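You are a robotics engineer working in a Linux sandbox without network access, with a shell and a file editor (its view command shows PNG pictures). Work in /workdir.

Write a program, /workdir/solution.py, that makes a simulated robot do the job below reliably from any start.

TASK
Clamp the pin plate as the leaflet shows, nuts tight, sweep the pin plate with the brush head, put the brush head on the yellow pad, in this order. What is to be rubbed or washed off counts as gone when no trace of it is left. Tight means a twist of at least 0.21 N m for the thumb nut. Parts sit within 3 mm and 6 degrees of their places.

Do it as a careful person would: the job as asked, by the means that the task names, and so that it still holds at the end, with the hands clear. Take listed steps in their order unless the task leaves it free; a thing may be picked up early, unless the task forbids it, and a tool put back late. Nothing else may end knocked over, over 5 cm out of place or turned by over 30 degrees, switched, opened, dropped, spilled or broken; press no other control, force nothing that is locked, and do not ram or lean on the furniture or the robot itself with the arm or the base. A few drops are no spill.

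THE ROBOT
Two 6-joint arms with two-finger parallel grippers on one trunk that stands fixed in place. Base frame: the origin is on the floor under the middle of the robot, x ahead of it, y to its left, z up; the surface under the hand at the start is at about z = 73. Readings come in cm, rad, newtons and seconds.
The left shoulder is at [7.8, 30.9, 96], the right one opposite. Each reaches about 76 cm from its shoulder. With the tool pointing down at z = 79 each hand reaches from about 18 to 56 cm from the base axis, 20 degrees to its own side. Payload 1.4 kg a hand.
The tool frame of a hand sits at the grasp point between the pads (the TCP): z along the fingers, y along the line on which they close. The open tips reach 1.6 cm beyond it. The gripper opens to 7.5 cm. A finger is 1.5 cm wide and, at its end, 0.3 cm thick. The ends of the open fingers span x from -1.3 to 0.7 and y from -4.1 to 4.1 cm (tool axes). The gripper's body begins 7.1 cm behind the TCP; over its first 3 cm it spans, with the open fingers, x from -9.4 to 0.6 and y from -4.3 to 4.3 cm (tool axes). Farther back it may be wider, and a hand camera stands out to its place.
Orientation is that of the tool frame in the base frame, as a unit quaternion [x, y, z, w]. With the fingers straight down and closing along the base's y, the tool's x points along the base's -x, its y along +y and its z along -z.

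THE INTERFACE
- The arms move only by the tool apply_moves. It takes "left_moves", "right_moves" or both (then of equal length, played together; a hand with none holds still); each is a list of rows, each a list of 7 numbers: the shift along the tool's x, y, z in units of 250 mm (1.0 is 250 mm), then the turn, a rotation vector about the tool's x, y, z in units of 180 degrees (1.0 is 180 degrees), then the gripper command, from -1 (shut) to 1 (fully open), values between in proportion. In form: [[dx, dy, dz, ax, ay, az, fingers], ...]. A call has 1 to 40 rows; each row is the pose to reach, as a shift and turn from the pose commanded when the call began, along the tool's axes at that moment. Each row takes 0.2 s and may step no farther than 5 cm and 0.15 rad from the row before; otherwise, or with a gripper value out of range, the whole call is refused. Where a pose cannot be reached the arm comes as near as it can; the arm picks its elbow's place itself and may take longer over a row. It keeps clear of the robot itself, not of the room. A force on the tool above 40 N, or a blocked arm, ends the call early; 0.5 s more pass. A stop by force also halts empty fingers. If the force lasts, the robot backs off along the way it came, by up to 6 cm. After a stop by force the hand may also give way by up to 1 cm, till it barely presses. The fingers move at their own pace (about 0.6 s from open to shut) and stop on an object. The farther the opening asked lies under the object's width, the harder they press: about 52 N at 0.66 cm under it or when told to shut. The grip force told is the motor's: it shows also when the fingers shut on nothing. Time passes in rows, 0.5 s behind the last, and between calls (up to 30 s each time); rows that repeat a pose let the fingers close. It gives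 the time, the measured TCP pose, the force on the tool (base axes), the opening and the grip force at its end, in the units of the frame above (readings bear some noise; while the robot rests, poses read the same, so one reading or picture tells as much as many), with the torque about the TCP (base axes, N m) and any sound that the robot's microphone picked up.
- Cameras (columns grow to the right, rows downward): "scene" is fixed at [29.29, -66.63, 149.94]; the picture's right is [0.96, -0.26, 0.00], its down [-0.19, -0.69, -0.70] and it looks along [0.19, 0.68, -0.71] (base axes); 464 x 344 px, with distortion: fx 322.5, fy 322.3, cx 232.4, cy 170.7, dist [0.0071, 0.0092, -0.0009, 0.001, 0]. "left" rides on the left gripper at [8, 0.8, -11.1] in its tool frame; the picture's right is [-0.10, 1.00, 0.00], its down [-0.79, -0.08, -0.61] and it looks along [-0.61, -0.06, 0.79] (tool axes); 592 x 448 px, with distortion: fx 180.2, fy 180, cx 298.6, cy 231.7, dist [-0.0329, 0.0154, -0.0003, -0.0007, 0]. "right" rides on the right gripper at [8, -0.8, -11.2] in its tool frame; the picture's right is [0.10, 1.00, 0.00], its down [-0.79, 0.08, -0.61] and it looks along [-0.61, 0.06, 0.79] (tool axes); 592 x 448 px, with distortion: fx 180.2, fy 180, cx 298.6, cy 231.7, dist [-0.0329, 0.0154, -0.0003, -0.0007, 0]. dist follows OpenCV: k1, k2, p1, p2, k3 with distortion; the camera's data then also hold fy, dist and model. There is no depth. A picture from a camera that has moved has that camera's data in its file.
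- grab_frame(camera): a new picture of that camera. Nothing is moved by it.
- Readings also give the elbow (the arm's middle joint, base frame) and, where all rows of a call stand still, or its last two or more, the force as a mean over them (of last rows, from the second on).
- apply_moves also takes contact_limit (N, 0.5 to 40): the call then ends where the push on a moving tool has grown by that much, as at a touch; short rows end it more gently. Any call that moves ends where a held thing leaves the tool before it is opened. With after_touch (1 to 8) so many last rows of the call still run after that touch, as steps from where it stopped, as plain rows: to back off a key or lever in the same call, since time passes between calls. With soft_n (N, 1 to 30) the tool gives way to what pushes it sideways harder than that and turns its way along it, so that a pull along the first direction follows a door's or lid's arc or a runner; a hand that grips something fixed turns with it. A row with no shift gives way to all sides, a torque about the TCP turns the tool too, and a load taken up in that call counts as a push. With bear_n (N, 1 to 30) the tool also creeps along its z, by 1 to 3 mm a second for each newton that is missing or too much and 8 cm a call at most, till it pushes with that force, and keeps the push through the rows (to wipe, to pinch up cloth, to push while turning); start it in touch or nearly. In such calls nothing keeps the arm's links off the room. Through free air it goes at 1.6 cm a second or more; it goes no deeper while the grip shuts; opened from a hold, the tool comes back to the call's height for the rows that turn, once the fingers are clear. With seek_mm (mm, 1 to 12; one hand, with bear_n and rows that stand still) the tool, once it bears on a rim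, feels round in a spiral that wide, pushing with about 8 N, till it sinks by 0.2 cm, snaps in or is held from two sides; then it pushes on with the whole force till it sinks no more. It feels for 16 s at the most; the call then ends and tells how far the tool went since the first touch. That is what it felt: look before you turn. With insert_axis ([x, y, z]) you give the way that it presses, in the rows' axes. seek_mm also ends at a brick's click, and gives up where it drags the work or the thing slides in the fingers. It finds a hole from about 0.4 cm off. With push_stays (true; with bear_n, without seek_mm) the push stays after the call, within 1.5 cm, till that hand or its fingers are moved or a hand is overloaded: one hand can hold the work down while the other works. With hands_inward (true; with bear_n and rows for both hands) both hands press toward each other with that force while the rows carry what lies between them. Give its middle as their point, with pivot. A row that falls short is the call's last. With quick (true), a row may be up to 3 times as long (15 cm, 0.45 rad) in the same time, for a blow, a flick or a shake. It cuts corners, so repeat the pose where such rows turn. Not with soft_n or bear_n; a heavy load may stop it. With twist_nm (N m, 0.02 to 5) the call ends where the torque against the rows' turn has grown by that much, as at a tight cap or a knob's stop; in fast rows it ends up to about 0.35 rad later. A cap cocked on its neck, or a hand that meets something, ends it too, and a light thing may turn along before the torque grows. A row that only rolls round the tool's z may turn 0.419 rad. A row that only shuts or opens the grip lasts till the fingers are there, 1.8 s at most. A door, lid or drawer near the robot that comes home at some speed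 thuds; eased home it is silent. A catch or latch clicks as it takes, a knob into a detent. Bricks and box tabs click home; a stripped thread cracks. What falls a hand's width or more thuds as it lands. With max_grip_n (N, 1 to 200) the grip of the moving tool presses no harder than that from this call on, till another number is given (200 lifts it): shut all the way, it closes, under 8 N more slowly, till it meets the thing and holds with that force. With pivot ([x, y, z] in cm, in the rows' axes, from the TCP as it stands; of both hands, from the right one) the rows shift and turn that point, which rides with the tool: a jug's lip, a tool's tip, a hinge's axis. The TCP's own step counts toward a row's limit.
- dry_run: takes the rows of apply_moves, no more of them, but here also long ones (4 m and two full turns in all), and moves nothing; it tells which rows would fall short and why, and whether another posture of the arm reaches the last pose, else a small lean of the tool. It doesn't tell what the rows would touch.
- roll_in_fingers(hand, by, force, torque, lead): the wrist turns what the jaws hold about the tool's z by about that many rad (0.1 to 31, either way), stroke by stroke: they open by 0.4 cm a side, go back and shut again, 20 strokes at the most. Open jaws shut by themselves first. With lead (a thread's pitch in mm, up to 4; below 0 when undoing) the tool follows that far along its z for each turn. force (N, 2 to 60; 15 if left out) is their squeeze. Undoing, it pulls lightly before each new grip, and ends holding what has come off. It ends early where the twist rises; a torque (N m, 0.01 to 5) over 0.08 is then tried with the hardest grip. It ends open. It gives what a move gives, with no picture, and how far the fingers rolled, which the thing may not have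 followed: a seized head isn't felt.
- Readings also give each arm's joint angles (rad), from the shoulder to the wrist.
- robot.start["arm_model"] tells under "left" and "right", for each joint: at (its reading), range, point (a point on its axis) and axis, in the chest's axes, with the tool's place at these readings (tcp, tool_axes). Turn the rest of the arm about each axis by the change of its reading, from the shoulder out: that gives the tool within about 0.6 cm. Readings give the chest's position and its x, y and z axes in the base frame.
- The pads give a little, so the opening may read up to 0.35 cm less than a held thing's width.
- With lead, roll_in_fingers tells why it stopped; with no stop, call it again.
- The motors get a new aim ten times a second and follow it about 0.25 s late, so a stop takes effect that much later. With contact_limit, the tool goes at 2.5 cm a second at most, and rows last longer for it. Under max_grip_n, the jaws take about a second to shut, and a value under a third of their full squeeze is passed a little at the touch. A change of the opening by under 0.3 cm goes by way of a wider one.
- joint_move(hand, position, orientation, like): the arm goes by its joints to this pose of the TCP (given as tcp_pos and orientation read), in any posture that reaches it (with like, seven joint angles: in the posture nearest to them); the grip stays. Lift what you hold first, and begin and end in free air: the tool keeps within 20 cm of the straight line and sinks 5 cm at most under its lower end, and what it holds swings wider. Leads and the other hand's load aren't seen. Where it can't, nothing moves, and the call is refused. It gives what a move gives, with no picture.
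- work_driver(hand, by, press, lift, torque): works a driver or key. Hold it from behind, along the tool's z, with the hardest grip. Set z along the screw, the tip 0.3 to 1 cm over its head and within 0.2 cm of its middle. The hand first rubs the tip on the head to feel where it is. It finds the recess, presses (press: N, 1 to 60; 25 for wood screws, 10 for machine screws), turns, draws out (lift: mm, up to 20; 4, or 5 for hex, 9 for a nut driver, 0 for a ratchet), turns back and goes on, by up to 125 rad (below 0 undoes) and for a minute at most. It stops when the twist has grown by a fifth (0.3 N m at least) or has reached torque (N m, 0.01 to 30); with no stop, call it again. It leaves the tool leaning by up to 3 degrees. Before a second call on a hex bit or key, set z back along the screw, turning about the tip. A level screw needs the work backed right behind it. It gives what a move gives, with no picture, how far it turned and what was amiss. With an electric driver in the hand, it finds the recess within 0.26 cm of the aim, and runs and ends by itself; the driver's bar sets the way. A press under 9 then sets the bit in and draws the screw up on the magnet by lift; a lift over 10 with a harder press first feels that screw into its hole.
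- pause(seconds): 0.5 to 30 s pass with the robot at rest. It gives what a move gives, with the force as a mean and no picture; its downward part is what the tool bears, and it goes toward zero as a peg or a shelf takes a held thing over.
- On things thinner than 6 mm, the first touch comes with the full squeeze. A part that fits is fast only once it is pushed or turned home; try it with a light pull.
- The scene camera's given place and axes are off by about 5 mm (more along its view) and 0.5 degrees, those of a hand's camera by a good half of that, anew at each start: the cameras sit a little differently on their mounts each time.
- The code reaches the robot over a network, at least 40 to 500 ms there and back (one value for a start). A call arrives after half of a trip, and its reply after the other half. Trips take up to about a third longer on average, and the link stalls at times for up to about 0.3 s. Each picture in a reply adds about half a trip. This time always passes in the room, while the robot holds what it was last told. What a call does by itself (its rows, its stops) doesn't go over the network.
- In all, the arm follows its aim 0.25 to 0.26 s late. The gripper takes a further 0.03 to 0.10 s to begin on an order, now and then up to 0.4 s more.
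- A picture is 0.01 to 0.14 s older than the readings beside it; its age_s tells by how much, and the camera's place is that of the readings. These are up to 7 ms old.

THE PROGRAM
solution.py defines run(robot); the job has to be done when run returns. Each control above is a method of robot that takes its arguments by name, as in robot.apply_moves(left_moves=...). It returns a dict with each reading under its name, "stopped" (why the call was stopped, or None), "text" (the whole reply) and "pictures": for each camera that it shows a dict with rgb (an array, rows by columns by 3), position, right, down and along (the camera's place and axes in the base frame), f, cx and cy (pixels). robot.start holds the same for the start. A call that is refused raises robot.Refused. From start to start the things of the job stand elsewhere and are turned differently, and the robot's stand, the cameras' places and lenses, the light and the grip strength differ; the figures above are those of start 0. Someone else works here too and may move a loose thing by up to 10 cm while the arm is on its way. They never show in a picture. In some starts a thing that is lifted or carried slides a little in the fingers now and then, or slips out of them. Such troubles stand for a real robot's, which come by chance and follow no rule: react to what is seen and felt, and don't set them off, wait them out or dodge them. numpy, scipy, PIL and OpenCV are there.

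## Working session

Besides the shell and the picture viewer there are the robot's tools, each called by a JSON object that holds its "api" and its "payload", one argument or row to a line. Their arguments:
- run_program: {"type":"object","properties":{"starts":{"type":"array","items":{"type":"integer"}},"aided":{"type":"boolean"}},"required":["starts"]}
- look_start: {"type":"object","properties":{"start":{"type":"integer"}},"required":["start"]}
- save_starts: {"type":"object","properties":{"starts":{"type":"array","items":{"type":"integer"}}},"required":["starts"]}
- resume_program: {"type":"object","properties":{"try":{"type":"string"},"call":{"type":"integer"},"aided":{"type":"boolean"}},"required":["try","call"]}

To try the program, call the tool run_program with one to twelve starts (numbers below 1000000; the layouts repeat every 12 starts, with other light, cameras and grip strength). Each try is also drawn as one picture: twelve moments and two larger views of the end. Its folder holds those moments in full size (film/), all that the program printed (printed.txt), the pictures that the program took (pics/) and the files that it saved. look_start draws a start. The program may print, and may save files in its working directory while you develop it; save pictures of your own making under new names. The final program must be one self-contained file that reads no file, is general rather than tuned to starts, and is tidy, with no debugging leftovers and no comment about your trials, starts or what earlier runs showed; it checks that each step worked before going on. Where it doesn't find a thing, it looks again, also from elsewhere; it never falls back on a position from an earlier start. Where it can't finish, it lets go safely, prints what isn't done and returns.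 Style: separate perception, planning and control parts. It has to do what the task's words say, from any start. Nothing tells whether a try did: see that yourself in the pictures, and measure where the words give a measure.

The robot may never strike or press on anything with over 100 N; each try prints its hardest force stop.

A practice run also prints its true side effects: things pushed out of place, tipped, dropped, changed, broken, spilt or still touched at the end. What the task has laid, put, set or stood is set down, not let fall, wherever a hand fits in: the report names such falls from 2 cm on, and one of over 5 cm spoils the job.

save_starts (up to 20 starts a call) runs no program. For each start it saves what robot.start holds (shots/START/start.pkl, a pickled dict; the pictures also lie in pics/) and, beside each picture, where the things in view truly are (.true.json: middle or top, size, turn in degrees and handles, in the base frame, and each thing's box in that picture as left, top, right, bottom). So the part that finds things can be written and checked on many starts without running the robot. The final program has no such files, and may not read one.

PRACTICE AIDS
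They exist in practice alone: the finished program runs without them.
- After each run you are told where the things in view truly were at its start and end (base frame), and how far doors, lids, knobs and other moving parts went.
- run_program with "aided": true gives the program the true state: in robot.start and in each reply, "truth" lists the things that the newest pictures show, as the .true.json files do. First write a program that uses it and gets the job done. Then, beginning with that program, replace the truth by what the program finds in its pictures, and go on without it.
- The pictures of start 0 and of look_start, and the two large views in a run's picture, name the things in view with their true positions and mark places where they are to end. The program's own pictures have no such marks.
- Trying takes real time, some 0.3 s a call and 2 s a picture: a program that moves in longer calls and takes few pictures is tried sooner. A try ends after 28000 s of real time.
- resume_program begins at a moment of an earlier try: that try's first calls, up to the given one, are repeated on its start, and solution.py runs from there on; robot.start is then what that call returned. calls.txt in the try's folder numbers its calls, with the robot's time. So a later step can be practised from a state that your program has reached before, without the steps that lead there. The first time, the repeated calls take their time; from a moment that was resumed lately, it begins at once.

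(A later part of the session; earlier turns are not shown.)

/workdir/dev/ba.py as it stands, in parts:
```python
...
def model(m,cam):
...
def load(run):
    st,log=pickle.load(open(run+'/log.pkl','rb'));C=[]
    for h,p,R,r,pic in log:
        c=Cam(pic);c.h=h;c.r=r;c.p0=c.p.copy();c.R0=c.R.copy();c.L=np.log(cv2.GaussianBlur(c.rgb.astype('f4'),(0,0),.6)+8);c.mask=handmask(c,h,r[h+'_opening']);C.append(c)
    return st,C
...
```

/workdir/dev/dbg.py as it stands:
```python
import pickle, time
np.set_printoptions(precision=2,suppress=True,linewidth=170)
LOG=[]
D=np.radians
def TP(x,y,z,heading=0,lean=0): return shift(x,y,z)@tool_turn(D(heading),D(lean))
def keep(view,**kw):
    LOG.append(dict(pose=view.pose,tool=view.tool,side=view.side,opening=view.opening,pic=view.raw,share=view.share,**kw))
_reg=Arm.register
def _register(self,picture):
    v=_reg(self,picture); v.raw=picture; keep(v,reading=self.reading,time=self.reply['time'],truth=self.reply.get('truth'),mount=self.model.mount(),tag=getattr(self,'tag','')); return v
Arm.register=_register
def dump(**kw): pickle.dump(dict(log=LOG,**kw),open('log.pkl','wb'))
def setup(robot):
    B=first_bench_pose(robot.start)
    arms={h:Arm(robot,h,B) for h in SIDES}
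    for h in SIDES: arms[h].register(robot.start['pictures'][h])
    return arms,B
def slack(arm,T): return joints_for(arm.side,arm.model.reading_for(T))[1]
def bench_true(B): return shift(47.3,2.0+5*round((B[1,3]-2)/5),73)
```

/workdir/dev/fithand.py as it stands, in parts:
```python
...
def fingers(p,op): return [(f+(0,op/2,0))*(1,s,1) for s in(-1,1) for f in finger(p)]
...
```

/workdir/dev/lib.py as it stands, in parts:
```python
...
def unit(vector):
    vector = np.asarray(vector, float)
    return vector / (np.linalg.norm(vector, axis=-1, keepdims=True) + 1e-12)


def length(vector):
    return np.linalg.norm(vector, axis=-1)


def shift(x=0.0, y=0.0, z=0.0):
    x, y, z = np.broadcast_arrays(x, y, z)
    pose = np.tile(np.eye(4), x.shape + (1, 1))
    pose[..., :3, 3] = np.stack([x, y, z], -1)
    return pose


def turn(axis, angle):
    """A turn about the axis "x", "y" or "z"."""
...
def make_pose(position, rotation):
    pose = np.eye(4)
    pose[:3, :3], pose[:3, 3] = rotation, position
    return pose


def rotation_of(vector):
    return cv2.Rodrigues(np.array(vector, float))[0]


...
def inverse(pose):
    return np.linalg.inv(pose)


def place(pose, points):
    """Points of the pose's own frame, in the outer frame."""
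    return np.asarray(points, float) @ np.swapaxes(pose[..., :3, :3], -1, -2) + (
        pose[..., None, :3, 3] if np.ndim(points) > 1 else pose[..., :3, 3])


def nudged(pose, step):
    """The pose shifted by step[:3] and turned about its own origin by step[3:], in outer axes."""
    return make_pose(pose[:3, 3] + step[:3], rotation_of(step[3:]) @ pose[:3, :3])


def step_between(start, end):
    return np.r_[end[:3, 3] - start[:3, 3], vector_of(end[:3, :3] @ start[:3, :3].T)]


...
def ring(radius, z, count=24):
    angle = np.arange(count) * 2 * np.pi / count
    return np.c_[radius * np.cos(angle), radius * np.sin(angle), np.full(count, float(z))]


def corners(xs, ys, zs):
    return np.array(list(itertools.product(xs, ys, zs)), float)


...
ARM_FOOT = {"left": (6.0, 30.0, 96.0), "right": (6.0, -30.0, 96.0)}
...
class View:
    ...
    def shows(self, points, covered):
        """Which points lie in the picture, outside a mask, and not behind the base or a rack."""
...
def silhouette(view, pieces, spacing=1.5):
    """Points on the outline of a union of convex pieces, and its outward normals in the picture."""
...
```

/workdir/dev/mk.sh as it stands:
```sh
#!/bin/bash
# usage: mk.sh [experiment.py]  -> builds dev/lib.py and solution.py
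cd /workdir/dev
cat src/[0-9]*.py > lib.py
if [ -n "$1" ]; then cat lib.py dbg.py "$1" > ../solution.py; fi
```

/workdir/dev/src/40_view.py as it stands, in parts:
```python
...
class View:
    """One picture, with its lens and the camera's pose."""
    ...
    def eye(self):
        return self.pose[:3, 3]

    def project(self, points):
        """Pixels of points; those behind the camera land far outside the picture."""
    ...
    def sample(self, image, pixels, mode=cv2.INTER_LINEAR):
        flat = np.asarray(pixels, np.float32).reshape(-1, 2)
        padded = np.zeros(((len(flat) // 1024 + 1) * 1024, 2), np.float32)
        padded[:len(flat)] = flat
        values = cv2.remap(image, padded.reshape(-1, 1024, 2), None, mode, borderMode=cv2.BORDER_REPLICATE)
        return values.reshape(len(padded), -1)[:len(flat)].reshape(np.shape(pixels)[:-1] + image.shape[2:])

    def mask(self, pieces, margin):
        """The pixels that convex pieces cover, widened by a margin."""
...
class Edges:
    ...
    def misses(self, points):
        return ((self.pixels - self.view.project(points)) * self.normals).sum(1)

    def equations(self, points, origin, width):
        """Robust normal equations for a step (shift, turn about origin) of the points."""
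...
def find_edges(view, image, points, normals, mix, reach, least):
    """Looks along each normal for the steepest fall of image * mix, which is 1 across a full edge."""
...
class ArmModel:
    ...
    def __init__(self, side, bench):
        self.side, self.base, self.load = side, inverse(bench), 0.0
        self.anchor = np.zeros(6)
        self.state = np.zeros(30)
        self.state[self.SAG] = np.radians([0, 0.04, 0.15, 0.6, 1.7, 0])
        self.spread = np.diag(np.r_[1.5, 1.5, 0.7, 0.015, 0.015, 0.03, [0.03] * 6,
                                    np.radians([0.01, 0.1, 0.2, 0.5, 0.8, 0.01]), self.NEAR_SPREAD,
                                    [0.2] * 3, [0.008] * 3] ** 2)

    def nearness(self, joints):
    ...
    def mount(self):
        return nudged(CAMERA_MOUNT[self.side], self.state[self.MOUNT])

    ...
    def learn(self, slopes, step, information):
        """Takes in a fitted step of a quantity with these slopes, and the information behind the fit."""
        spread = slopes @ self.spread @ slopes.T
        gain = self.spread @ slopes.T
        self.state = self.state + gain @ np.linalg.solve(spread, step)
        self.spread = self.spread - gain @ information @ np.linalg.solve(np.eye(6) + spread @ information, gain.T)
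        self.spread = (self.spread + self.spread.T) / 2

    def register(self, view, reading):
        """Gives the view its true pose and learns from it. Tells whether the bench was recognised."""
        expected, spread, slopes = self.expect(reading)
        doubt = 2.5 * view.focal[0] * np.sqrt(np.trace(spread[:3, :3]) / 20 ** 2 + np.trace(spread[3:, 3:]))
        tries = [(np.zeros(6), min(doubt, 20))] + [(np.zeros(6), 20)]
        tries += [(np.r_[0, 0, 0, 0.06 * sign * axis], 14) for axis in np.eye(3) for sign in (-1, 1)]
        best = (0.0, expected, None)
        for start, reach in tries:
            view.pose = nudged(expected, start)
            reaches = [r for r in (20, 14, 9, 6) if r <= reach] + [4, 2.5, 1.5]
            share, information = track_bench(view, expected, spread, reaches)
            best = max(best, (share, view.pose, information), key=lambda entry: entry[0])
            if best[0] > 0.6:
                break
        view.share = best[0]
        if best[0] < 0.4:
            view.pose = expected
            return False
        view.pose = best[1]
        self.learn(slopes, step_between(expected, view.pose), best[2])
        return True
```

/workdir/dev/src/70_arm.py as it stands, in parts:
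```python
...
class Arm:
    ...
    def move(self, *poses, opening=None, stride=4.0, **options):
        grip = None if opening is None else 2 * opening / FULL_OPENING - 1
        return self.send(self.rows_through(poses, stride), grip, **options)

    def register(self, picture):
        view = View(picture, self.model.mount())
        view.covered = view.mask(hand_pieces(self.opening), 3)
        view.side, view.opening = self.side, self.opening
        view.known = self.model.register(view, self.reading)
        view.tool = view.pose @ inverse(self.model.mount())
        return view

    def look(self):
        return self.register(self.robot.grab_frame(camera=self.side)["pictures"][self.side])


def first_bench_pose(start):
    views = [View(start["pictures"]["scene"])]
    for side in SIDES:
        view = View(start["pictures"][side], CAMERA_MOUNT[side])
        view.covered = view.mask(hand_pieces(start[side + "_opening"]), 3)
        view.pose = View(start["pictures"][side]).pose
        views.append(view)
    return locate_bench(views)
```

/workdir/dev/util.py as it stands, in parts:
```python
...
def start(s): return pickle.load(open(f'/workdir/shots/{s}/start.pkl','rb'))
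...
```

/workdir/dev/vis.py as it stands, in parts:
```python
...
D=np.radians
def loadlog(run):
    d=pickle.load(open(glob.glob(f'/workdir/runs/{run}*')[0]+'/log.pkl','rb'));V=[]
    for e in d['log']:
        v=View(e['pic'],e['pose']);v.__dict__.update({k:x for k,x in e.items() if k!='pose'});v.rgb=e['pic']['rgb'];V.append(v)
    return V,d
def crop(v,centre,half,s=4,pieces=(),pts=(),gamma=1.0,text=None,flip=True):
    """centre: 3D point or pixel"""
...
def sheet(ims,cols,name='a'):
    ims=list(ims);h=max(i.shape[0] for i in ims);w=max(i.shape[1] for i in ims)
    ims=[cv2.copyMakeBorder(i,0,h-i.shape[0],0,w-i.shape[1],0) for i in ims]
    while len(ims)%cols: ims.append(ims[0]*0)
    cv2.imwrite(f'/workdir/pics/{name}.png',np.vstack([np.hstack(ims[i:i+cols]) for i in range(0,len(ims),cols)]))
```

```bash
cd /workdir/dev; cat > src/25_hand.py <<'EOF'
# The hand, as convex pieces in the tool frame. A finger is given by its cross sections,
# each as z, the range in x, and the range in y counted from its pad.
FULL_OPENING = 7.5
FINGERTIP = 1.6
CAMERA_MOUNT = {
    "left": make_pose((8.0, 0.8, -11.11), rotation_of(np.radians((-28.45, -31.40, 91.77)))),
    "right": make_pose((8.0, -0.8, -11.11), rotation_of(np.radians((-30.53, -27.76, 81.10)))),
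}
FINGER_OUTLINE = [(1.57, (-0.59, 0.59), (0, 0.29)), (-0.41, (-2.17, 0.35), (0, 0.76)),
                  (-5.13, (-6.97, 0.75), (0.43, 2.24))]
FINGER_SOLID = [(FINGERTIP, (-0.65, 0.7), (0, 0.32)), (-0.4, (-2.2, 0.7), (0, 0.75)),
                (-7.1, (-9.2, 0.8), (0, 2.8))]
HAND_BODY = [corners((-9.4, 0.8), (-5.0, 5.0), (-10.1, -7.1)),
             corners((-7.5, -1.3), (-3.1, 3.1), (-21.0, -10.1)),
             corners((-1.3, 9.0), (-1.6, 1.6), (-14.0, -11.6)),
             place(shift(8.0, 0.0, -11.1) @ turn("y", -0.66), corners((-2.2, 2.2), (-3.1, 3.1), (-2.8, 0.2)))]


def finger_pieces(opening, sections=FINGER_SOLID):
    levels = [corners(xs, np.add(ys, opening / 2), [z]) for z, xs, ys in sections]
    return [np.vstack(pair) * (1, sign, 1) for sign in (-1, 1) for pair in zip(levels, levels[1:])]


def hand_pieces(opening):
    return finger_pieces(opening) + HAND_BODY


EOF
python - <<'EOF'
s=open('src/40_view.py').read()
s=s.replace("""                                    [0.2] * 3, [0.008] * 3] ** 2)
""","""                                    [0.16] * 3, [0.005] * 3] ** 2)
        along = np.r_[CAMERA_MOUNT[side][:3, 2], 0, 0, 0]
        self.spread[self.MOUNT, self.MOUNT] += 0.35 ** 2 * np.outer(along, along)
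""")
s=s.replace('''    def register(self, view, reading):''','''    def calibrate(self, view, opening):
        """Learns where the camera sits on its mount from the outline of the empty fingers."""
        expected = view.pose = self.mount()
        prior = np.linalg.inv(self.spread[self.MOUNT, self.MOUNT])
        light = np.log(view.image.sum(2) + 20)
        for reach in (12, 4, 3, 2, 1.5, 1.5):
            points, normals = silhouette(view, finger_pieces(opening, FINGER_OUTLINE), 2.0)
            points, normals = points[points[:, 2] > -4.5], normals[points[:, 2] > -4.5]
            pixels = view.project(points)
            if reach > 4:
                shifts = np.array(list(itertools.product(range(-reach, reach + 1), repeat=2)))
                rise = (view.sample(light, pixels + shifts[:, None] + 1.5 * normals)
                        - view.sample(light, pixels + shifts[:, None] - 1.5 * normals))
                best = shifts[np.clip(rise, -0.5, 0.5).mean(1).argmax()]
                view.pose = view.pose @ shift(*(-best * length(view.eye) / view.focal))
                continue
            inside = np.median(view.sample(view.image, pixels - 4 * normals), 0).sum()
            outside = view.sample(view.image, pixels + (reach + 1) * normals).sum(1)
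            clear = outside > 1.6 * inside
            mix = np.ones(3) / (inside - outside[clear, None])
            edges = find_edges(view, view.image, points[clear], normals[clear], mix, reach, 0.12)
            for _ in range(2):
                information, pull = edges.equations(edges.points, view.eye, 0.4 * reach)
                pull = prior @ step_between(view.pose, expected) - pull
                view.pose = nudged(view.pose, np.linalg.solve(information + prior, pull))
        if (np.abs(edges.misses(edges.points)) < 0.6).sum() > 0.5 * len(points):
            self.learn(np.eye(30)[self.MOUNT], step_between(expected, view.pose), information)
            self.calibrations += 1

    def register(self, view, reading):''')
s=s.replace("self.anchor = np.zeros(6)","self.anchor, self.calibrations = np.zeros(6), 0")
open('src/40_view.py','w').write(s)
s=open('src/70_arm.py').read()
s=s.replace("""        view = View(picture, self.model.mount())
        view.covered = view.mask(hand_pieces(self.opening), 3)
""","""        view = View(picture)
        if self.model.calibrations < 5:
            self.model.calibrate(view, self.opening)
        view.pose = self.model.mount()
        view.covered = view.mask(hand_pieces(self.opening)[:6], 1)
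""")
s=s.replace('view.mask(hand_pieces(start[side + "_opening"]), 3)','view.mask(hand_pieces(start[side + "_opening"])[:6], 6)')
open('src/70_arm.py','w').write(s)
EOF
cat > src/27_parts.py <<'EOF'
def turned(*segments):
    """Convex pieces of a round part from (low, high, radius there, radius here), centred on its length."""
    middle = segments[-1][1] / 2
    return [np.vstack([ring(lower, low - middle), ring(upper, high - middle)]) for low, high, lower, upper in segments]


def slab(long, wide, thick):
    return [corners((-long / 2, long / 2), (-wide / 2, wide / 2), (-thick / 2, thick / 2))]


@dataclass(eq=False)
class Kind:
    """A sort of part. Its frame lies in its middle, with z up as it is fitted and x along a slab."""
    name: str
    colour: str
    pieces: list
    round: bool = True

    def __post_init__(self):
        self.vertices = np.vstack(self.pieces)
        self.half = self.vertices.max(0)


BUTTON = Kind("rest button", "black", turned((0, 1.2, 0.3, 0.3), (1.2, 2.4, 0.7, 0.7)))
PIN = Kind("locating pin", "brass", turned((0, 1.2, 0.3, 0.3), (1.2, 2.4, 0.7, 0.7), (2.4, 3.6, 0.35, 0.3)))
STOP = Kind("stop pin", "red", turned((0, 1.2, 0.3, 0.3), (1.2, 3.9, 0.95, 0.95)))
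POST = Kind("heel post", "black", turned((0, 1.2, 0.4, 0.4), (1.2, 4.2, 1.1, 1.1), (4.2, 5.0, 0.35, 0.35)))
SLEEVE = Kind("buffer sleeve", "green", turned((0, 2.6, 0.9, 0.9)))
PLATE = Kind("pin plate", "slate", slab(16.0, 5.6, 1.8), False)
STRAP = Kind("strap clamp", "blue", slab(7.8, 2.3, 1.2), False)
WASHER = Kind("thick washer", "steel", turned((0, 0.5, 1.15, 1.15)))
NUT = Kind("thumb nut", "brass", turned((0, 0.8, 0.8, 0.8), (0.8, 1.6, 1.45, 1.45)))
KINDS = [BUTTON, PIN, STOP, POST, SLEEVE, PLATE, STRAP, WASHER, NUT]


EOF
cat > e2.py <<'EOF'
def run(robot):
    arms,B=setup(robot)
    for h,s in(('right',-1),('left',1)):
        a=arms[h];a.tag='survey'
        for x,y,z,hd,l in[(-12,30,19,0,5),(-2,28,18,70,10),(-3,38,18,10,30),(-2,18,18,-20,35),(2,12,18,-80,20),(-14,14,20,-70,5)]:
            T=TP(x,s*y,z,s*hd,l)
            for k in range(12):
                if slack(a,T)>.08: break
                T=shift(*(1.0*unit(np.r_[place(inverse(B),ARM_FOOT[h])[:2]-T[:2,3],-15])))@T
            if k: print(h,'pulled',k)
            a.move(T,T,opening=7.5);v=a.look()
            if v.share<.65: print(h,v.share)
        a.move(TP(-14,s*32,22,0,0))
    dump(B=B)
EOF
./mk.sh e2.py
```

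```text
(no output)
```

{"api": "run_program", "payload": {
  "starts": [24,25,26,27,28,29,30,31,32,33,34,35],
  "aided": true
}}

```text
start 24: the program ran to its end; ended at 40 s after 26 calls; force stops 0; side effects: none; picture: runs/011_start24/film.png
truly, at the start (base frame, cm): locating pin middle [58.3, 30.7, 75.6], turned 150.0 degrees; locating pin middle [52.3, 35.0, 75.6], turned 34.0 degrees; rest button middle [27.8, 19.7, 74.2], turned -18.0 degrees; stop pin middle [52.8, 44.5, 74.9], turned -1.0 degrees; stop pin middle [64.7, 2.2, 74.9], turned 43.0 degrees; pin plate middle [56.5, -24.8, 74.7], turned -90.0 degrees; heel post middle [61.8, -11.2, 75.5], turned 66.0 degrees; buffer sleeve middle [49.0, -30.0, 75.1], turned -90.0 degrees; strap clamp middle [43.1, -20.4, 74.4], turned 90.0 degrees; thick washer middle [37.4, -19.0, 74.8], turned -90.0 degrees; heel post middle [66.0, -2.2, 75.5], turned 174.0 degrees; buffer sleeve middle [54.2, -37.5, 75.1], turned -123.0 degrees; strap clamp middle [66.4, -22.4, 73.6], turned 81.0 degrees; thick washer middle [37.4, -24.5, 74.8], turned -90.0 degrees; thumb nut middle [37.4, -30.0, 74.6], turned -90.0 degrees; thumb nut middle [37.4, -36.2, 74.6], turned -90.0 degrees
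truly, at the end (base frame, cm): locating pin middle [58.3, 30.7, 75.6], turned 150.0 degrees; locating pin middle [52.3, 35.0, 75.6], turned 34.0 degrees; rest button middle [27.8, 19.7, 74.2], turned -18.0 degrees; rest button middle [64.1, 13.7, 74.2], turned 35.0 degrees; stop pin middle [52.8, 44.5, 74.9], turned -1.0 degrees; stop pin middle [64.7, 2.2, 74.9], turned 43.0 degrees; pin plate middle [56.5, -24.8, 74.7], turned -90.0 degrees; heel post middle [61.8, -11.2, 75.5], turned 66.0 degrees; buffer sleeve middle [49.0, -30.0, 75.1], turned -90.0 degrees; strap clamp middle [43.1, -20.4, 74.4], turned 90.0 degrees; thick washer middle [37.4, -19.0, 74.8], turned -90.0 degrees; heel post middle [66.0, -2.2, 75.5], turned 174.0 degrees; buffer sleeve middle [54.2, -37.5, 75.1], turned -123.0 degrees; strap clamp middle [66.4, -22.4, 73.6], turned 81.0 degrees; thick washer middle [37.4, -24.5, 74.8], turned -90.0 degrees; thumb nut middle [37.4, -30.0, 74.6], turned -90.0 degrees

start 25: the program ran to its end; ended at 42 s after 26 calls; force stops 0; side effects: none; picture: runs/011_start25/film.png
truly, at the start (base frame, cm): locating pin middle [55.9, 36.9, 75.6], turned -157.0 degrees; locating pin middle [59.8, 28.4, 75.6], turned -164.0 degrees; rest button middle [51.2, 38.4, 75.0], turned -34.0 degrees; rest button middle [50.0, 34.6, 75.0], turned 38.0 degrees; stop pin middle [41.2, 47.5, 73.9], turned 2.0 degrees; stop pin middle [59.6, 24.1, 75.7], turned 114.0 degrees; pin plate middle [56.5, -24.8, 74.7], turned -90.0 degrees; heel post middle [64.8, -13.2, 75.5], turned 7.0 degrees; buffer sleeve middle [64.7, -5.2, 74.3], turned -165.0 degrees; strap clamp middle [43.1, -20.4, 74.4], turned 90.0 degrees; thick washer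 middle [37.4, -19.0, 74.8], turned -90.0 degrees; heel post middle [49.0, -24.0, 76.4], turned -90.0 degrees; buffer sleeve middle [56.3, -41.5, 73.8], turned -177.0 degrees; strap clamp middle [66.7, -25.4, 73.6], turned 75.0 degrees; thick washer middle [37.4, -24.5, 74.8], turned -90.0 degrees; thumb nut middle [37.4, -30.0, 74.6], turned -90.0 degrees
truly, at the end (base frame, cm): locating pin middle [55.9, 36.9, 75.6], turned -157.0 degrees; locating pin middle [59.8, 28.4, 75.6], turned -164.0 degrees; rest button middle [51.2, 38.4, 75.0], turned -34.0 degrees; rest button middle [50.0, 34.6, 75.0], turned 38.0 degrees; stop pin middle [59.6, 24.1, 75.7], turned 114.0 degrees; pin plate middle [56.5, -24.8, 74.7], turned -90.0 degrees; heel post middle [64.8, -13.2, 75.5], turned 7.0 degrees; buffer sleeve middle [64.7, -5.2, 74.3], turned -165.0 degrees; strap clamp middle [43.1, -20.4, 74.4], turned 90.0 degrees; thick washer middle [37.4, -19.0, 74.8], turned -90.0 degrees; heel post middle [49.0, -24.0, 76.4], turned -90.0 degrees; buffer sleeve middle [56.3, -41.5, 73.8], turned -177.0 degrees; strap clamp middle [66.7, -25.4, 73.6], turned 75.0 degrees; thick washer middle [37.4, -24.5, 74.8], turned -90.0 degrees; thumb nut middle [37.4, -30.0, 74.6], turned -90.0 degrees; thumb nut middle [37.4, -36.2, 74.6], turned -90.0 degrees

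start 26: the program ran to its end; ended at 41 s after 26 calls; force stops 0; side effects: none; picture: runs/011_start26/film.png
truly, at the start (base frame, cm): locating pin middle [49.9, 42.9, 75.6], turned -118.0 degrees; locating pin middle [54.2, 50.3, 74.8], turned 153.0 degrees; rest button middle [46.7, 42.9, 75.0], turned -138.0 degrees; rest button middle [49.8, 28.1, 75.0], turned 3.0 degrees; stop pin middle [66.6, 25.4, 74.9], turned 108.0 degrees; stop pin middle [38.8, 41.5, 75.7], turned 159.0 degrees; pin plate middle [56.5, -24.8, 74.7], turned -90.0 degrees; heel post middle [58.3, 1.2, 76.3], turned -6.0 degrees; buffer sleeve middle [50.4, -33.9, 74.6], turned 136.0 degrees; strap clamp middle [43.1, -20.4, 74.4], turned 90.0 degrees; thick washer middle [37.4, -19.0, 74.8], turned -90.0 degrees; heel post middle [51.4, -30.1, 74.9], turned -171.0 degrees; buffer sleeve middle [65.3, -16.3, 74.3], turned -54.0 degrees; strap clamp middle [43.1, -33.1, 74.4], turned -90.0 degrees; thick washer middle [37.4, -24.5, 74.8], turned -90.0 degrees; thumb nut middle [37.4, -30.0, 74.6], turned -90.0 degrees
truly, at the end (base frame, cm): locating pin middle [49.9, 42.9, 75.6], turned -118.0 degrees; locating pin middle [54.2, 50.3, 74.8], turned 153.0 degrees; rest button middle [46.7, 42.9, 75.0], turned -138.0 degrees; rest button middle [49.8, 28.1, 75.0], turned 3.0 degrees; stop pin middle [66.6, 25.4, 74.9], turned 108.0 degrees; pin plate middle [56.5, -24.8, 74.7], turned -90.0 degrees; heel post middle [58.3, 1.2, 76.3], turned -6.0 degrees; buffer sleeve middle [50.4, -33.9, 74.6], turned 136.0 degrees; strap clamp middle [43.1, -20.4, 74.4], turned 90.0 degrees; thick washer middle [37.4, -19.0, 74.8], turned -90.0 degrees; heel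 post middle [51.4, -30.1, 74.9], turned -171.0 degrees; buffer sleeve middle [65.3, -16.3, 74.3], turned -54.0 degrees; strap clamp middle [43.1, -33.1, 74.4], turned -90.0 degrees; thick washer middle [37.4, -24.5, 74.8], turned -90.0 degrees; thumb nut middle [37.4, -30.0, 74.6], turned -90.0 degrees; thumb nut middle [50.8, -38.2, 74.6], turned -130.0 degrees

start 27: the program ran to its end; ended at 40 s after 26 calls; force stops 0; side effects: none; picture: runs/011_start27/film.png
truly, at the start (base frame, cm): locating pin middle [54.0, 32.9, 75.6], turned 38.0 degrees; locating pin middle [58.5, 31.7, 75.6], turned -172.0 degrees; rest button middle [44.3, 42.4, 74.2], turned -36.0 degrees; stop pin middle [50.7, 21.3, 75.7], turned -61.0 degrees; stop pin middle [57.4, 28.2, 75.7], turned -147.0 degrees; pin plate middle [56.5, -29.8, 74.7], turned -90.0 degrees; heel post middle [58.3, -14.6, 76.3], turned 126.0 degrees; buffer sleeve middle [49.0, -35.0, 75.1], turned -90.0 degrees; strap clamp middle [43.1, -25.4, 74.4], turned 90.0 degrees; thick washer middle [37.4, -24.0, 74.8], turned -90.0 degrees; heel post middle [63.5, -14.6, 75.5], turned 65.0 degrees; buffer sleeve middle [66.2, -27.2, 74.3], turned -147.0 degrees; strap clamp middle [50.0, -41.7, 74.4], turned 72.0 degrees; thick washer middle [37.4, -29.5, 74.8], turned -90.0 degrees; thumb nut middle [37.4, -35.0, 74.6], turned -90.0 degrees; thumb nut middle [37.4, -41.2, 74.6], turned -90.0 degrees
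truly, at the end (base frame, cm): locating pin middle [54.0, 32.9, 75.6], turned 38.0 degrees; locating pin middle [58.5, 31.7, 75.6], turned -172.0 degrees; rest button middle [66.3, 17.7, 73.7], turned -81.0 degrees; stop pin middle [50.7, 21.3, 75.7], turned -61.0 degrees; stop pin middle [57.4, 28.2, 75.7], turned -147.0 degrees; pin plate middle [56.5, -29.8, 74.7], turned -90.0 degrees; heel post middle [58.3, -14.6, 76.3], turned 126.0 degrees; buffer sleeve middle [49.0, -35.0, 75.1], turned -90.0 degrees; strap clamp middle [43.1, -25.4, 74.4], turned 90.0 degrees; thick washer middle [37.4, -24.0, 74.8], turned -90.0 degrees; heel post middle [63.5, -14.6, 75.5], turned 65.0 degrees; buffer sleeve middle [66.2, -27.2, 74.3], turned -147.0 degrees; strap clamp middle [50.0, -41.7, 74.4], turned 72.0 degrees; thick washer middle [37.4, -29.5, 74.8], turned -90.0 degrees; thumb nut middle [37.4, -35.0, 74.6], turned -90.0 degrees; thumb nut middle [37.4, -41.2, 74.6], turned -90.0 degrees

start 28: the program ran to its end; ended at 37 s after 26 calls; force stops 0; side effects: none; picture: runs/011_start28/film.png
truly, at the start (base frame, cm): locating pin middle [60.5, 11.3, 75.6], turned 172.0 degrees; locating pin middle [65.7, 18.2, 74.8], turned 68.0 degrees; rest button middle [58.5, 15.9, 75.0], turned -71.0 degrees; rest button middle [51.0, 43.3, 75.0], turned -36.0 degrees; stop pin middle [40.9, 42.7, 75.7], turned -35.0 degrees; stop pin middle [59.1, -0.2, 75.7], turned -124.0 degrees; pin plate middle [56.5, -24.8, 74.7], turned -90.0 degrees; heel post middle [48.1, -27.4, 76.3], turned -95.0 degrees; buffer sleeve middle [66.1, -8.7, 74.3], turned 121.0 degrees; strap clamp middle [43.1, -20.4, 74.4], turned 90.0 degrees; thick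 washer middle [37.4, -19.0, 74.8], turned -90.0 degrees; heel post middle [65.1, -27.1, 75.5], turned -54.0 degrees; buffer sleeve middle [48.8, -39.1, 75.1], turned 120.0 degrees; strap clamp middle [43.1, -33.1, 74.4], turned -90.0 degrees; thick washer middle [37.4, -24.5, 74.8], turned -90.0 degrees; thumb nut middle [37.4, -30.0, 74.6], turned -90.0 degrees
truly, at the end (base frame, cm): locating pin middle [60.5, 11.3, 75.6], turned 172.0 degrees; locating pin middle [65.7, 18.2, 74.8], turned 68.0 degrees; rest button middle [58.5, 15.9, 75.0], turned -71.0 degrees; rest button middle [51.0, 43.3, 75.0], turned -36.0 degrees; stop pin middle [40.9, 42.7, 75.7], turned -35.0 degrees; stop pin middle [59.1, -0.2, 75.7], turned -124.0 degrees; pin plate middle [56.5, -24.8, 74.7], turned -90.0 degrees; heel post middle [48.1, -27.4, 76.3], turned -95.0 degrees; buffer sleeve middle [66.1, -8.7, 74.3], turned 121.0 degrees; strap clamp middle [43.1, -20.4, 74.4], turned 90.0 degrees; thick washer middle [37.4, -19.0, 74.8], turned -90.0 degrees; heel post middle [65.1, -27.1, 75.5], turned -54.0 degrees; strap clamp middle [43.1, -33.1, 74.4], turned -90.0 degrees; thick washer middle [37.4, -24.5, 74.8], turned -90.0 degrees; thumb nut middle [37.4, -30.0, 74.6], turned -90.0 degrees; thumb nut middle [60.5, -12.3, 74.6], turned 153.0 degrees

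start 29: the program ran to its end; ended at 35 s after 26 calls; force stops 0; side effects: none; picture: runs/011_start29/film.png
truly, at the start (base frame, cm): locating pin middle [52.2, 29.3, 74.5], turned 93.0 degrees; locating pin middle [48.5, 20.4, 75.6], turned -111.0 degrees; rest button middle [65.1, 19.9, 74.2], turned -45.0 degrees; rest button middle [59.1, 15.7, 75.0], turned 88.0 degrees; stop pin middle [59.3, 7.0, 75.7], turned -1.0 degrees; stop pin middle [64.8, 5.4, 74.9], turned -14.0 degrees; pin plate middle [56.5, -24.8, 74.7], turned -90.0 degrees; heel post middle [49.0, -19.0, 76.4], turned -90.0 degrees; buffer sleeve middle [47.7, -32.6, 75.1], turned -132.0 degrees; strap clamp middle [43.1, -20.4, 74.4], turned 90.0 degrees; thick washer middle [37.4, -19.0, 74.8], turned -90.0 degrees; heel post middle [50.0, -29.2, 74.9], turned 177.0 degrees; buffer sleeve middle [58.3, -35.3, 75.1], turned 13.0 degrees; strap clamp middle [64.0, -34.2, 73.6], turned -93.0 degrees; thick washer middle [37.4, -24.5, 74.8], turned -90.0 degrees; thumb nut middle [37.4, -30.0, 74.6], turned -90.0 degrees
truly, at the end (base frame, cm): locating pin middle [52.2, 29.3, 74.5], turned 93.0 degrees; locating pin middle [48.5, 20.4, 75.6], turned -111.0 degrees; rest button middle [65.1, 19.9, 74.2], turned -45.0 degrees; rest button middle [59.1, 15.7, 75.0], turned 88.0 degrees; stop pin middle [59.3, 7.0, 75.7], turned -1.0 degrees; stop pin middle [64.8, 5.4, 74.9], turned -14.0 degrees; pin plate middle [56.5, -24.8, 74.7], turned -90.0 degrees; heel post middle [49.0, -19.0, 76.4], turned -90.0 degrees; buffer sleeve middle [47.7, -32.6, 75.1], turned -132.0 degrees; strap clamp middle [43.1, -20.4, 74.4], turned 90.0 degrees; thick washer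 middle [37.4, -19.0, 74.8], turned -90.0 degrees; heel post middle [50.0, -29.2, 74.9], turned 177.0 degrees; buffer sleeve middle [58.3, -35.3, 75.1], turned 13.0 degrees; strap clamp middle [64.0, -34.2, 73.6], turned -93.0 degrees; thick washer middle [37.4, -24.5, 74.8], turned -90.0 degrees; thumb nut middle [37.4, -30.0, 74.6], turned -90.0 degrees

start 30: the program ran to its end; ended at 39 s after 26 calls; force stops 0; side effects: none; picture: runs/011_start30/film.png
truly, at the start (base frame, cm): locating pin middle [45.0, 36.4, 75.6], turned 109.0 degrees; locating pin middle [55.2, 44.5, 74.8], turned -80.0 degrees; rest button middle [58.0, 34.6, 75.0], turned -71.0 degrees; rest button middle [32.6, 40.0, 74.2], turned 106.0 degrees; stop pin middle [64.5, 24.1, 74.0], turned 89.0 degrees; stop pin middle [53.2, 19.4, 75.7], turned -59.0 degrees; pin plate middle [56.5, -29.8, 74.7], turned -90.0 degrees; heel post middle [66.3, -26.1, 75.5], turned -35.0 degrees; buffer sleeve middle [65.0, -20.6, 74.3], turned -16.0 degrees; strap clamp middle [43.1, -25.4, 74.4], turned 90.0 degrees; thick washer middle [37.4, -24.0, 74.8], turned -90.0 degrees; heel post middle [59.1, -15.8, 76.3], turned 167.0 degrees; buffer sleeve middle [64.5, -15.3, 74.3], turned -78.0 degrees; strap clamp middle [50.8, -44.7, 74.4], turned 160.0 degrees; thick washer middle [37.4, -29.5, 74.8], turned -90.0 degrees; thumb nut middle [37.4, -35.0, 74.6], turned -90.0 degrees
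truly, at the end (base frame, cm): locating pin middle [45.0, 36.4, 75.6], turned 109.0 degrees; locating pin middle [55.2, 44.5, 74.8], turned -80.0 degrees; rest button middle [58.0, 34.6, 75.0], turned -71.0 degrees; stop pin middle [64.5, 24.1, 74.0], turned 89.0 degrees; stop pin middle [53.2, 19.4, 75.7], turned -59.0 degrees; pin plate middle [56.5, -29.8, 74.7], turned -90.0 degrees; heel post middle [66.3, -26.1, 75.5], turned -35.0 degrees; buffer sleeve middle [65.0, -20.6, 74.3], turned -16.0 degrees; strap clamp middle [43.1, -25.4, 74.4], turned 90.0 degrees; thick washer middle [37.4, -24.0, 74.8], turned -90.0 degrees; heel post middle [59.1, -15.8, 76.3], turned 167.0 degrees; buffer sleeve middle [64.5, -15.3, 74.3], turned -78.0 degrees; strap clamp middle [50.8, -44.7, 74.4], turned 160.0 degrees; thick washer middle [37.4, -29.5, 74.8], turned -90.0 degrees; thumb nut middle [37.4, -35.0, 74.6], turned -90.0 degrees; thumb nut middle [49.5, -33.4, 74.6], turned -24.0 degrees

start 31: the program ran to its end; ended at 35 s after 26 calls; force stops 0; side effects: none; picture: runs/011_start31/film.png
truly, at the start (base frame, cm): locating pin middle [27.6, -3.4, 74.8], turned -57.0 degrees; locating pin middle [49.7, 37.7, 75.6], turned -53.0 degrees; rest button middle [49.6, 32.0, 75.0], turned 121.0 degrees; rest button middle [59.2, 21.8, 75.0], turned 62.0 degrees; stop pin middle [41.8, 38.6, 75.7], turned -14.0 degrees; stop pin middle [55.2, 32.6, 75.7], turned 143.0 degrees; pin plate middle [56.5, -29.8, 74.7], turned -90.0 degrees; heel post middle [66.1, -16.3, 75.5], turned -165.0 degrees; buffer sleeve middle [50.4, -31.7, 75.1], turned -113.0 degrees; strap clamp middle [43.1, -25.4, 74.4], turned 90.0 degrees; thick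 washer middle [37.4, -24.0, 74.8], turned -90.0 degrees; heel post middle [60.1, -6.1, 76.3], turned -129.0 degrees; buffer sleeve middle [63.0, -27.7, 74.3], turned -151.0 degrees; strap clamp middle [61.3, -16.2, 74.2], turned 90.0 degrees; thick washer middle [37.4, -29.5, 74.8], turned -90.0 degrees; thumb nut middle [37.4, -35.0, 74.6], turned -90.0 degrees
truly, at the end (base frame, cm): locating pin middle [27.6, -3.4, 74.8], turned -57.0 degrees; locating pin middle [49.7, 37.7, 75.6], turned -53.0 degrees; rest button middle [49.6, 32.0, 75.0], turned 121.0 degrees; rest button middle [59.2, 21.8, 75.0], turned 62.0 degrees; stop pin middle [55.2, 32.6, 75.7], turned 143.0 degrees; pin plate middle [56.5, -29.8, 74.7], turned -90.0 degrees; heel post middle [66.1, -16.3, 75.5], turned -165.0 degrees; buffer sleeve middle [50.4, -31.7, 75.1], turned -113.0 degrees; strap clamp middle [43.1, -25.4, 74.4], turned 90.0 degrees; thick washer middle [37.4, -24.0, 74.8], turned -90.0 degrees; heel post middle [60.1, -6.1, 76.3], turned -129.0 degrees; buffer sleeve middle [63.0, -27.7, 74.3], turned -151.0 degrees; strap clamp middle [61.3, -16.2, 74.2], turned 90.0 degrees; thick washer middle [37.4, -29.5, 74.8], turned -90.0 degrees; thumb nut middle [37.4, -35.0, 74.6], turned -90.0 degrees; thumb nut middle [37.4, -41.2, 74.6], turned -90.0 degrees

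start 32: the program ran to its end; ended at 33 s after 26 calls; force stops 0; side effects: none; picture: runs/011_start32/film.png
truly, at the start (base frame, cm): locating pin middle [50.4, 23.5, 75.6], turned 93.0 degrees; locating pin middle [64.1, 21.7, 74.8], turned 158.0 degrees; rest button middle [66.0, 7.7, 74.2], turned 122.0 degrees; rest button middle [56.7, 21.8, 75.0], turned 47.0 degrees; stop pin middle [58.5, 3.3, 75.7], turned 155.0 degrees; stop pin middle [46.7, 32.8, 75.7], turned -11.0 degrees; pin plate middle [56.5, -34.8, 74.7], turned -90.0 degrees; heel post middle [64.7, -9.2, 75.5], turned -46.0 degrees; buffer sleeve middle [49.0, -37.7, 75.1], turned -145.0 degrees; strap clamp middle [43.1, -30.4, 74.4], turned 90.0 degrees; thick washer middle [37.4, -29.0, 74.8], turned -90.0 degrees; heel post middle [65.2, -35.9, 75.5], turned 55.0 degrees; buffer sleeve middle [65.6, -24.9, 74.3], turned -111.0 degrees; strap clamp middle [43.1, -43.1, 74.4], turned -90.0 degrees; thick washer middle [37.4, -34.5, 74.8], turned -90.0 degrees; thumb nut middle [37.4, -40.0, 74.6], turned -90.0 degrees
truly, at the end (base frame, cm): locating pin middle [50.4, 23.5, 75.6], turned 93.0 degrees; locating pin middle [64.1, 21.7, 74.8], turned 158.0 degrees; rest button middle [66.0, 7.7, 74.2], turned 122.0 degrees; rest button middle [56.7, 21.8, 75.0], turned 47.0 degrees; stop pin middle [58.5, 3.3, 75.7], turned 155.0 degrees; stop pin middle [46.7, 32.8, 75.7], turned -11.0 degrees; pin plate middle [56.5, -34.8, 74.7], turned -90.0 degrees; heel post middle [64.7, -9.2, 75.5], turned -46.0 degrees; buffer sleeve middle [49.0, -37.7, 75.1], turned -145.0 degrees; strap clamp middle [43.1, -30.4, 74.4], turned 90.0 degrees; thick washer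 middle [37.4, -29.0, 74.8], turned -90.0 degrees; heel post middle [65.2, -35.9, 75.5], turned 55.0 degrees; buffer sleeve middle [65.6, -24.9, 74.3], turned -111.0 degrees; strap clamp middle [43.1, -43.1, 74.4], turned -90.0 degrees; thick washer middle [37.4, -34.5, 74.8], turned -90.0 degrees; thumb nut middle [37.4, -40.0, 74.6], turned -90.0 degrees

start 33: the program ran to its end; ended at 37 s after 26 calls; force stops 0; side effects: none; picture: runs/011_start33/film.png
truly, at the start (base frame, cm): locating pin middle [50.6, 38.7, 75.6], turned 128.0 degrees; locating pin middle [59.1, 18.3, 75.6], turned -39.0 degrees; rest button middle [64.9, 10.7, 74.2], turned -11.0 degrees; rest button middle [54.3, 40.0, 75.0], turned 86.0 degrees; stop pin middle [44.4, 43.3, 75.7], turned 134.0 degrees; stop pin middle [61.6, 34.2, 74.9], turned -2.0 degrees; pin plate middle [56.5, -24.8, 74.7], turned -90.0 degrees; heel post middle [66.7, 7.1, 75.5], turned -89.0 degrees; buffer sleeve middle [58.0, -9.7, 75.1], turned -164.0 degrees; strap clamp middle [43.1, -20.4, 74.4], turned 90.0 degrees; thick washer middle [37.4, -19.0, 74.8], turned -90.0 degrees; heel post middle [60.4, -4.9, 76.3], turned -48.0 degrees; buffer sleeve middle [65.0, -19.2, 74.3], turned 178.0 degrees; strap clamp middle [43.1, -33.1, 74.4], turned -90.0 degrees; thick washer middle [37.4, -24.5, 74.8], turned -90.0 degrees; thumb nut middle [37.4, -30.0, 74.6], turned -90.0 degrees
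truly, at the end (base frame, cm): locating pin middle [50.6, 38.7, 75.6], turned 128.0 degrees; locating pin middle [59.1, 18.3, 75.6], turned -39.0 degrees; rest button middle [64.9, 10.7, 74.2], turned -11.0 degrees; rest button middle [54.3, 40.0, 75.0], turned 86.0 degrees; stop pin middle [44.4, 43.3, 75.7], turned 134.0 degrees; stop pin middle [61.6, 34.2, 74.9], turned -2.0 degrees; pin plate middle [56.5, -24.8, 74.7], turned -90.0 degrees; heel post middle [66.7, 7.1, 75.5], turned -89.0 degrees; buffer sleeve middle [58.0, -9.7, 75.1], turned -164.0 degrees; strap clamp middle [43.1, -20.4, 74.4], turned 90.0 degrees; thick washer middle [37.4, -19.0, 74.8], turned -90.0 degrees; heel post middle [60.4, -4.9, 76.3], turned -48.0 degrees; buffer sleeve middle [65.0, -19.2, 74.3], turned 178.0 degrees; strap clamp middle [43.1, -33.1, 74.4], turned -90.0 degrees; thick washer middle [37.4, -24.5, 74.8], turned -90.0 degrees; thumb nut middle [37.4, -30.0, 74.6], turned -90.0 degrees

start 34: the program ran to its end; ended at 41 s after 26 calls; force stops 0; side effects: none; picture: runs/011_start34/film.png
truly, at the start (base frame, cm): locating pin middle [54.5, 24.5, 75.6], turned -85.0 degrees; locating pin middle [50.3, 30.7, 75.6], turned 149.0 degrees; rest button middle [62.6, 26.0, 74.2], turned 120.0 degrees; rest button middle [51.3, 42.0, 75.0], turned 167.0 degrees; stop pin middle [44.6, 42.4, 75.7], turned -132.0 degrees; stop pin middle [52.8, 35.1, 75.7], turned 123.0 degrees; pin plate middle [56.5, -24.8, 74.7], turned -90.0 degrees; heel post middle [61.7, -0.7, 75.5], turned 88.0 degrees; buffer sleeve middle [48.1, -33.0, 75.1], turned -24.0 degrees; strap clamp middle [43.1, -20.4, 74.4], turned 90.0 degrees; thick washer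 middle [37.4, -19.0, 74.8], turned -90.0 degrees; heel post middle [48.7, -29.0, 74.9], turned -3.0 degrees; buffer sleeve middle [60.1, -36.2, 75.1], turned 126.0 degrees; strap clamp middle [43.1, -33.1, 74.4], turned -90.0 degrees; thick washer middle [37.4, -24.5, 74.8], turned -90.0 degrees; thumb nut middle [37.4, -30.0, 74.6], turned -90.0 degrees
truly, at the end (base frame, cm): locating pin middle [54.5, 24.5, 75.6], turned -85.0 degrees; locating pin middle [50.3, 30.7, 75.6], turned 149.0 degrees; rest button middle [62.6, 26.0, 74.2], turned 120.0 degrees; rest button middle [51.3, 42.0, 75.0], turned 167.0 degrees; stop pin middle [44.6, 42.4, 75.7], turned -132.0 degrees; stop pin middle [52.8, 35.1, 75.7], turned 123.0 degrees; pin plate middle [56.5, -24.8, 74.7], turned -90.0 degrees; heel post middle [61.7, -0.7, 75.5], turned 88.0 degrees; buffer sleeve middle [48.1, -33.0, 75.1], turned -24.0 degrees; strap clamp middle [43.1, -20.4, 74.4], turned 90.0 degrees; thick washer middle [37.4, -19.0, 74.8], turned -90.0 degrees; heel post middle [48.7, -29.0, 74.9], turned -3.0 degrees; buffer sleeve middle [60.1, -36.2, 75.1], turned 126.0 degrees; strap clamp middle [43.1, -33.1, 74.4], turned -90.0 degrees; thick washer middle [37.4, -24.5, 74.8], turned -90.0 degrees; thumb nut middle [37.4, -30.0, 74.6], turned -90.0 degrees

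start 35: the program ran to its end; ended at 34 s after 26 calls; force stops 0; side effects: none; picture: runs/011_start35/film.png
truly, at the start (base frame, cm): locating pin middle [52.5, 35.7, 74.5], turned -93.0 degrees; locating pin middle [59.6, 10.8, 75.6], turned -42.0 degrees; rest button middle [64.4, 31.7, 74.2], turned -87.0 degrees; rest button middle [54.0, 47.3, 74.2], turned -105.0 degrees; stop pin middle [41.1, 43.7, 75.7], turned -16.0 degrees; stop pin middle [51.3, 31.3, 75.7], turned -18.0 degrees; pin plate middle [56.5, -24.8, 74.7], turned -90.0 degrees; heel post middle [65.4, 5.3, 75.5], turned 86.0 degrees; buffer sleeve middle [66.0, -14.0, 74.3], turned -103.0 degrees; strap clamp middle [43.1, -20.4, 74.4], turned 90.0 degrees; thick washer middle [37.4, -19.0, 74.8], turned -90.0 degrees; heel post middle [66.1, -26.7, 75.5], turned 124.0 degrees; buffer sleeve middle [54.3, -37.7, 75.1], turned 66.0 degrees; strap clamp middle [43.1, -33.1, 74.4], turned -90.0 degrees; thick washer middle [37.4, -24.5, 74.8], turned -90.0 degrees; thumb nut middle [37.4, -30.0, 74.6], turned -90.0 degrees
truly, at the end (base frame, cm): locating pin middle [52.5, 35.7, 74.5], turned -93.0 degrees; locating pin middle [59.6, 10.8, 75.6], turned -42.0 degrees; rest button middle [64.4, 31.7, 74.2], turned -87.0 degrees; rest button middle [54.0, 47.3, 74.2], turned -105.0 degrees; stop pin middle [41.1, 43.7, 75.7], turned -16.0 degrees; stop pin middle [51.3, 31.3, 75.7], turned -18.0 degrees; pin plate middle [56.5, -24.8, 74.7], turned -90.0 degrees; heel post middle [65.4, 5.3, 75.5], turned 86.0 degrees; strap clamp middle [43.1, -20.4, 74.4], turned 90.0 degrees; thick washer middle [37.4, -19.0, 74.8], turned -90.0 degrees; heel post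 middle [66.1, -26.7, 75.5], turned 124.0 degrees; buffer sleeve middle [54.3, -37.7, 75.1], turned 66.0 degrees; strap clamp middle [43.1, -33.1, 74.4], turned -90.0 degrees; thick washer middle [37.4, -24.5, 74.8], turned -90.0 degrees; thumb nut middle [37.4, -30.0, 74.6], turned -90.0 degrees; thumb nut middle [37.4, -36.2, 74.6], turned -90.0 degrees
```

```bash
cd /workdir/dev; cat > truthdb.py <<'EOF'
from vis import *
import json
SH={3:-5,6:-5,7:-5,8:-10}
def BT(s): return shift(47.3,2+SH.get(s%12,0),73)
KN={k.name:k for k in KINDS}
def truth_pose(t,s):
    c=place(inverse(BT(s)),t['centre'])
    return c
if __name__=='__main__':
    DB={}
    for L in range(12):
        items=[]
        def add(t):
            if t['name'] not in KN: return
            c=truth_pose(t,L)
            if not any(n==t['name'] and length(c-cc)<.5 for n,cc,*_ in items): items.append((t['name'],c,t['yaw'],t['tilt'],t['size'],t.get('foot_top_z')))
        for f in glob.glob(f'../shots/{L}/pics/*.true.json')+glob.glob(f'../shots/{L+12}/pics/*.true.json'):
            for t in json.load(open(f))['things']: add(t)
        V,d=loadlog(f'011_start{24+L}')
        for v in V:
            for t in v.truth or []: add(t)
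        DB[L]=items;print(L,len(items),[(n,c[:2].round(1).tolist(),y,tl,sz) for n,c,y,tl,sz,_ in items if tl>1], min(v.share for v in V).round(2))
    pickle.dump(DB,open('db.pkl','wb'))
EOF
OMP_NUM_THREADS=1 python truthdb.py
cat > t.py <<'EOF'
from truthdb import *
DB=pickle.load(open('db.pkl','rb'));ims=[]
cand={k.name:[] for k in KINDS}
for L in range(12):
    V,d=loadlog(f'011_start{24+L}')
    for n,c,yaw,tilt,*_ in DB[L]:
        if tilt>1: continue
        for v in V:
            v.covered=v.mask([place(v.tool,p) for p in hand_pieces(7.5)[:6]],3) if not hasattr(v,'cv') else v.covered;v.cv=1
            T=shift(*c)@turn('z',D(yaw))
            if v.shows(place(T,KN[n].vertices),v.covered).all():
                sc=length(v.project(c+[0,0,.01])-v.project(c))*100
                cand[n].append((sc,L,v,T))
for k in KINDS:
    c=sorted(cand[k.name],key=lambda e:-e[0]);seen=[];n=0
    for sc,L,v,T in c:
        if L in seen: continue
        seen.append(L);hw=1.3*length(v.project(place(T,k.vertices))-v.project(T[:3,3])).max()
        ims.append(crop(v,T[:3,3],hw,110/hw,[place(T,p) for p in k.pieces] if n%2 else [],gamma=.7,text=f'{L} {sc:.0f}'));n+=1
        if n==4: break
sheet(ims,8)
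EOF
OMP_NUM_THREADS=1 python t.py
```

```text
0 17 [] 0.7
1 16 [('stop pin', [-6.1, 45.5], 2.0, 90, [1.9, 1.9, 3.9]), ('buffer sleeve', [9.0, -43.5], -177.0, 90, [1.8, 1.8, 2.6])] 0.69
2 16 [('buffer sleeve', [3.1, -35.9], 136.0, 90, [1.8, 1.8, 2.6]), ('heel post', [4.1, -32.1], -171.0, 90, [2.2, 2.2, 5.0])] 0.71
3 17 [('rest button', [-3.0, 45.4], -36.0, 180, [1.4, 1.4, 2.4]), ('rest button', [19.0, 20.7], -81.0, 90, [1.4, 1.4, 2.4])] 0.67
4 16 [] 0.71
5 16 [('locating pin', [4.9, 27.3], 93.0, 90, [1.4, 1.4, 3.6]), ('heel post', [2.7, -31.2], 177.0, 90, [2.2, 2.2, 5.0])] 0.69
6 17 [('stop pin', [17.2, 27.0], 89.0, 90, [1.9, 1.9, 3.9])] 0.7
7 17 [('rest button', [2.3, 35.0], 121.0, 8, [1.4, 1.4, 2.4]), ('strap clamp', [14.0, -13.3], 90.0, 36, [7.8, 2.3, 1.2])] 0.69
8 16 [] 0.7
9 16 [] 0.7
10 16 [('heel post', [1.4, -31.0], -3.0, 90, [2.2, 2.2, 5.0])] 0.74
11 17 [('locating pin', [5.2, 33.7], -93.0, 90, [1.4, 1.4, 3.6])] 0.77
```

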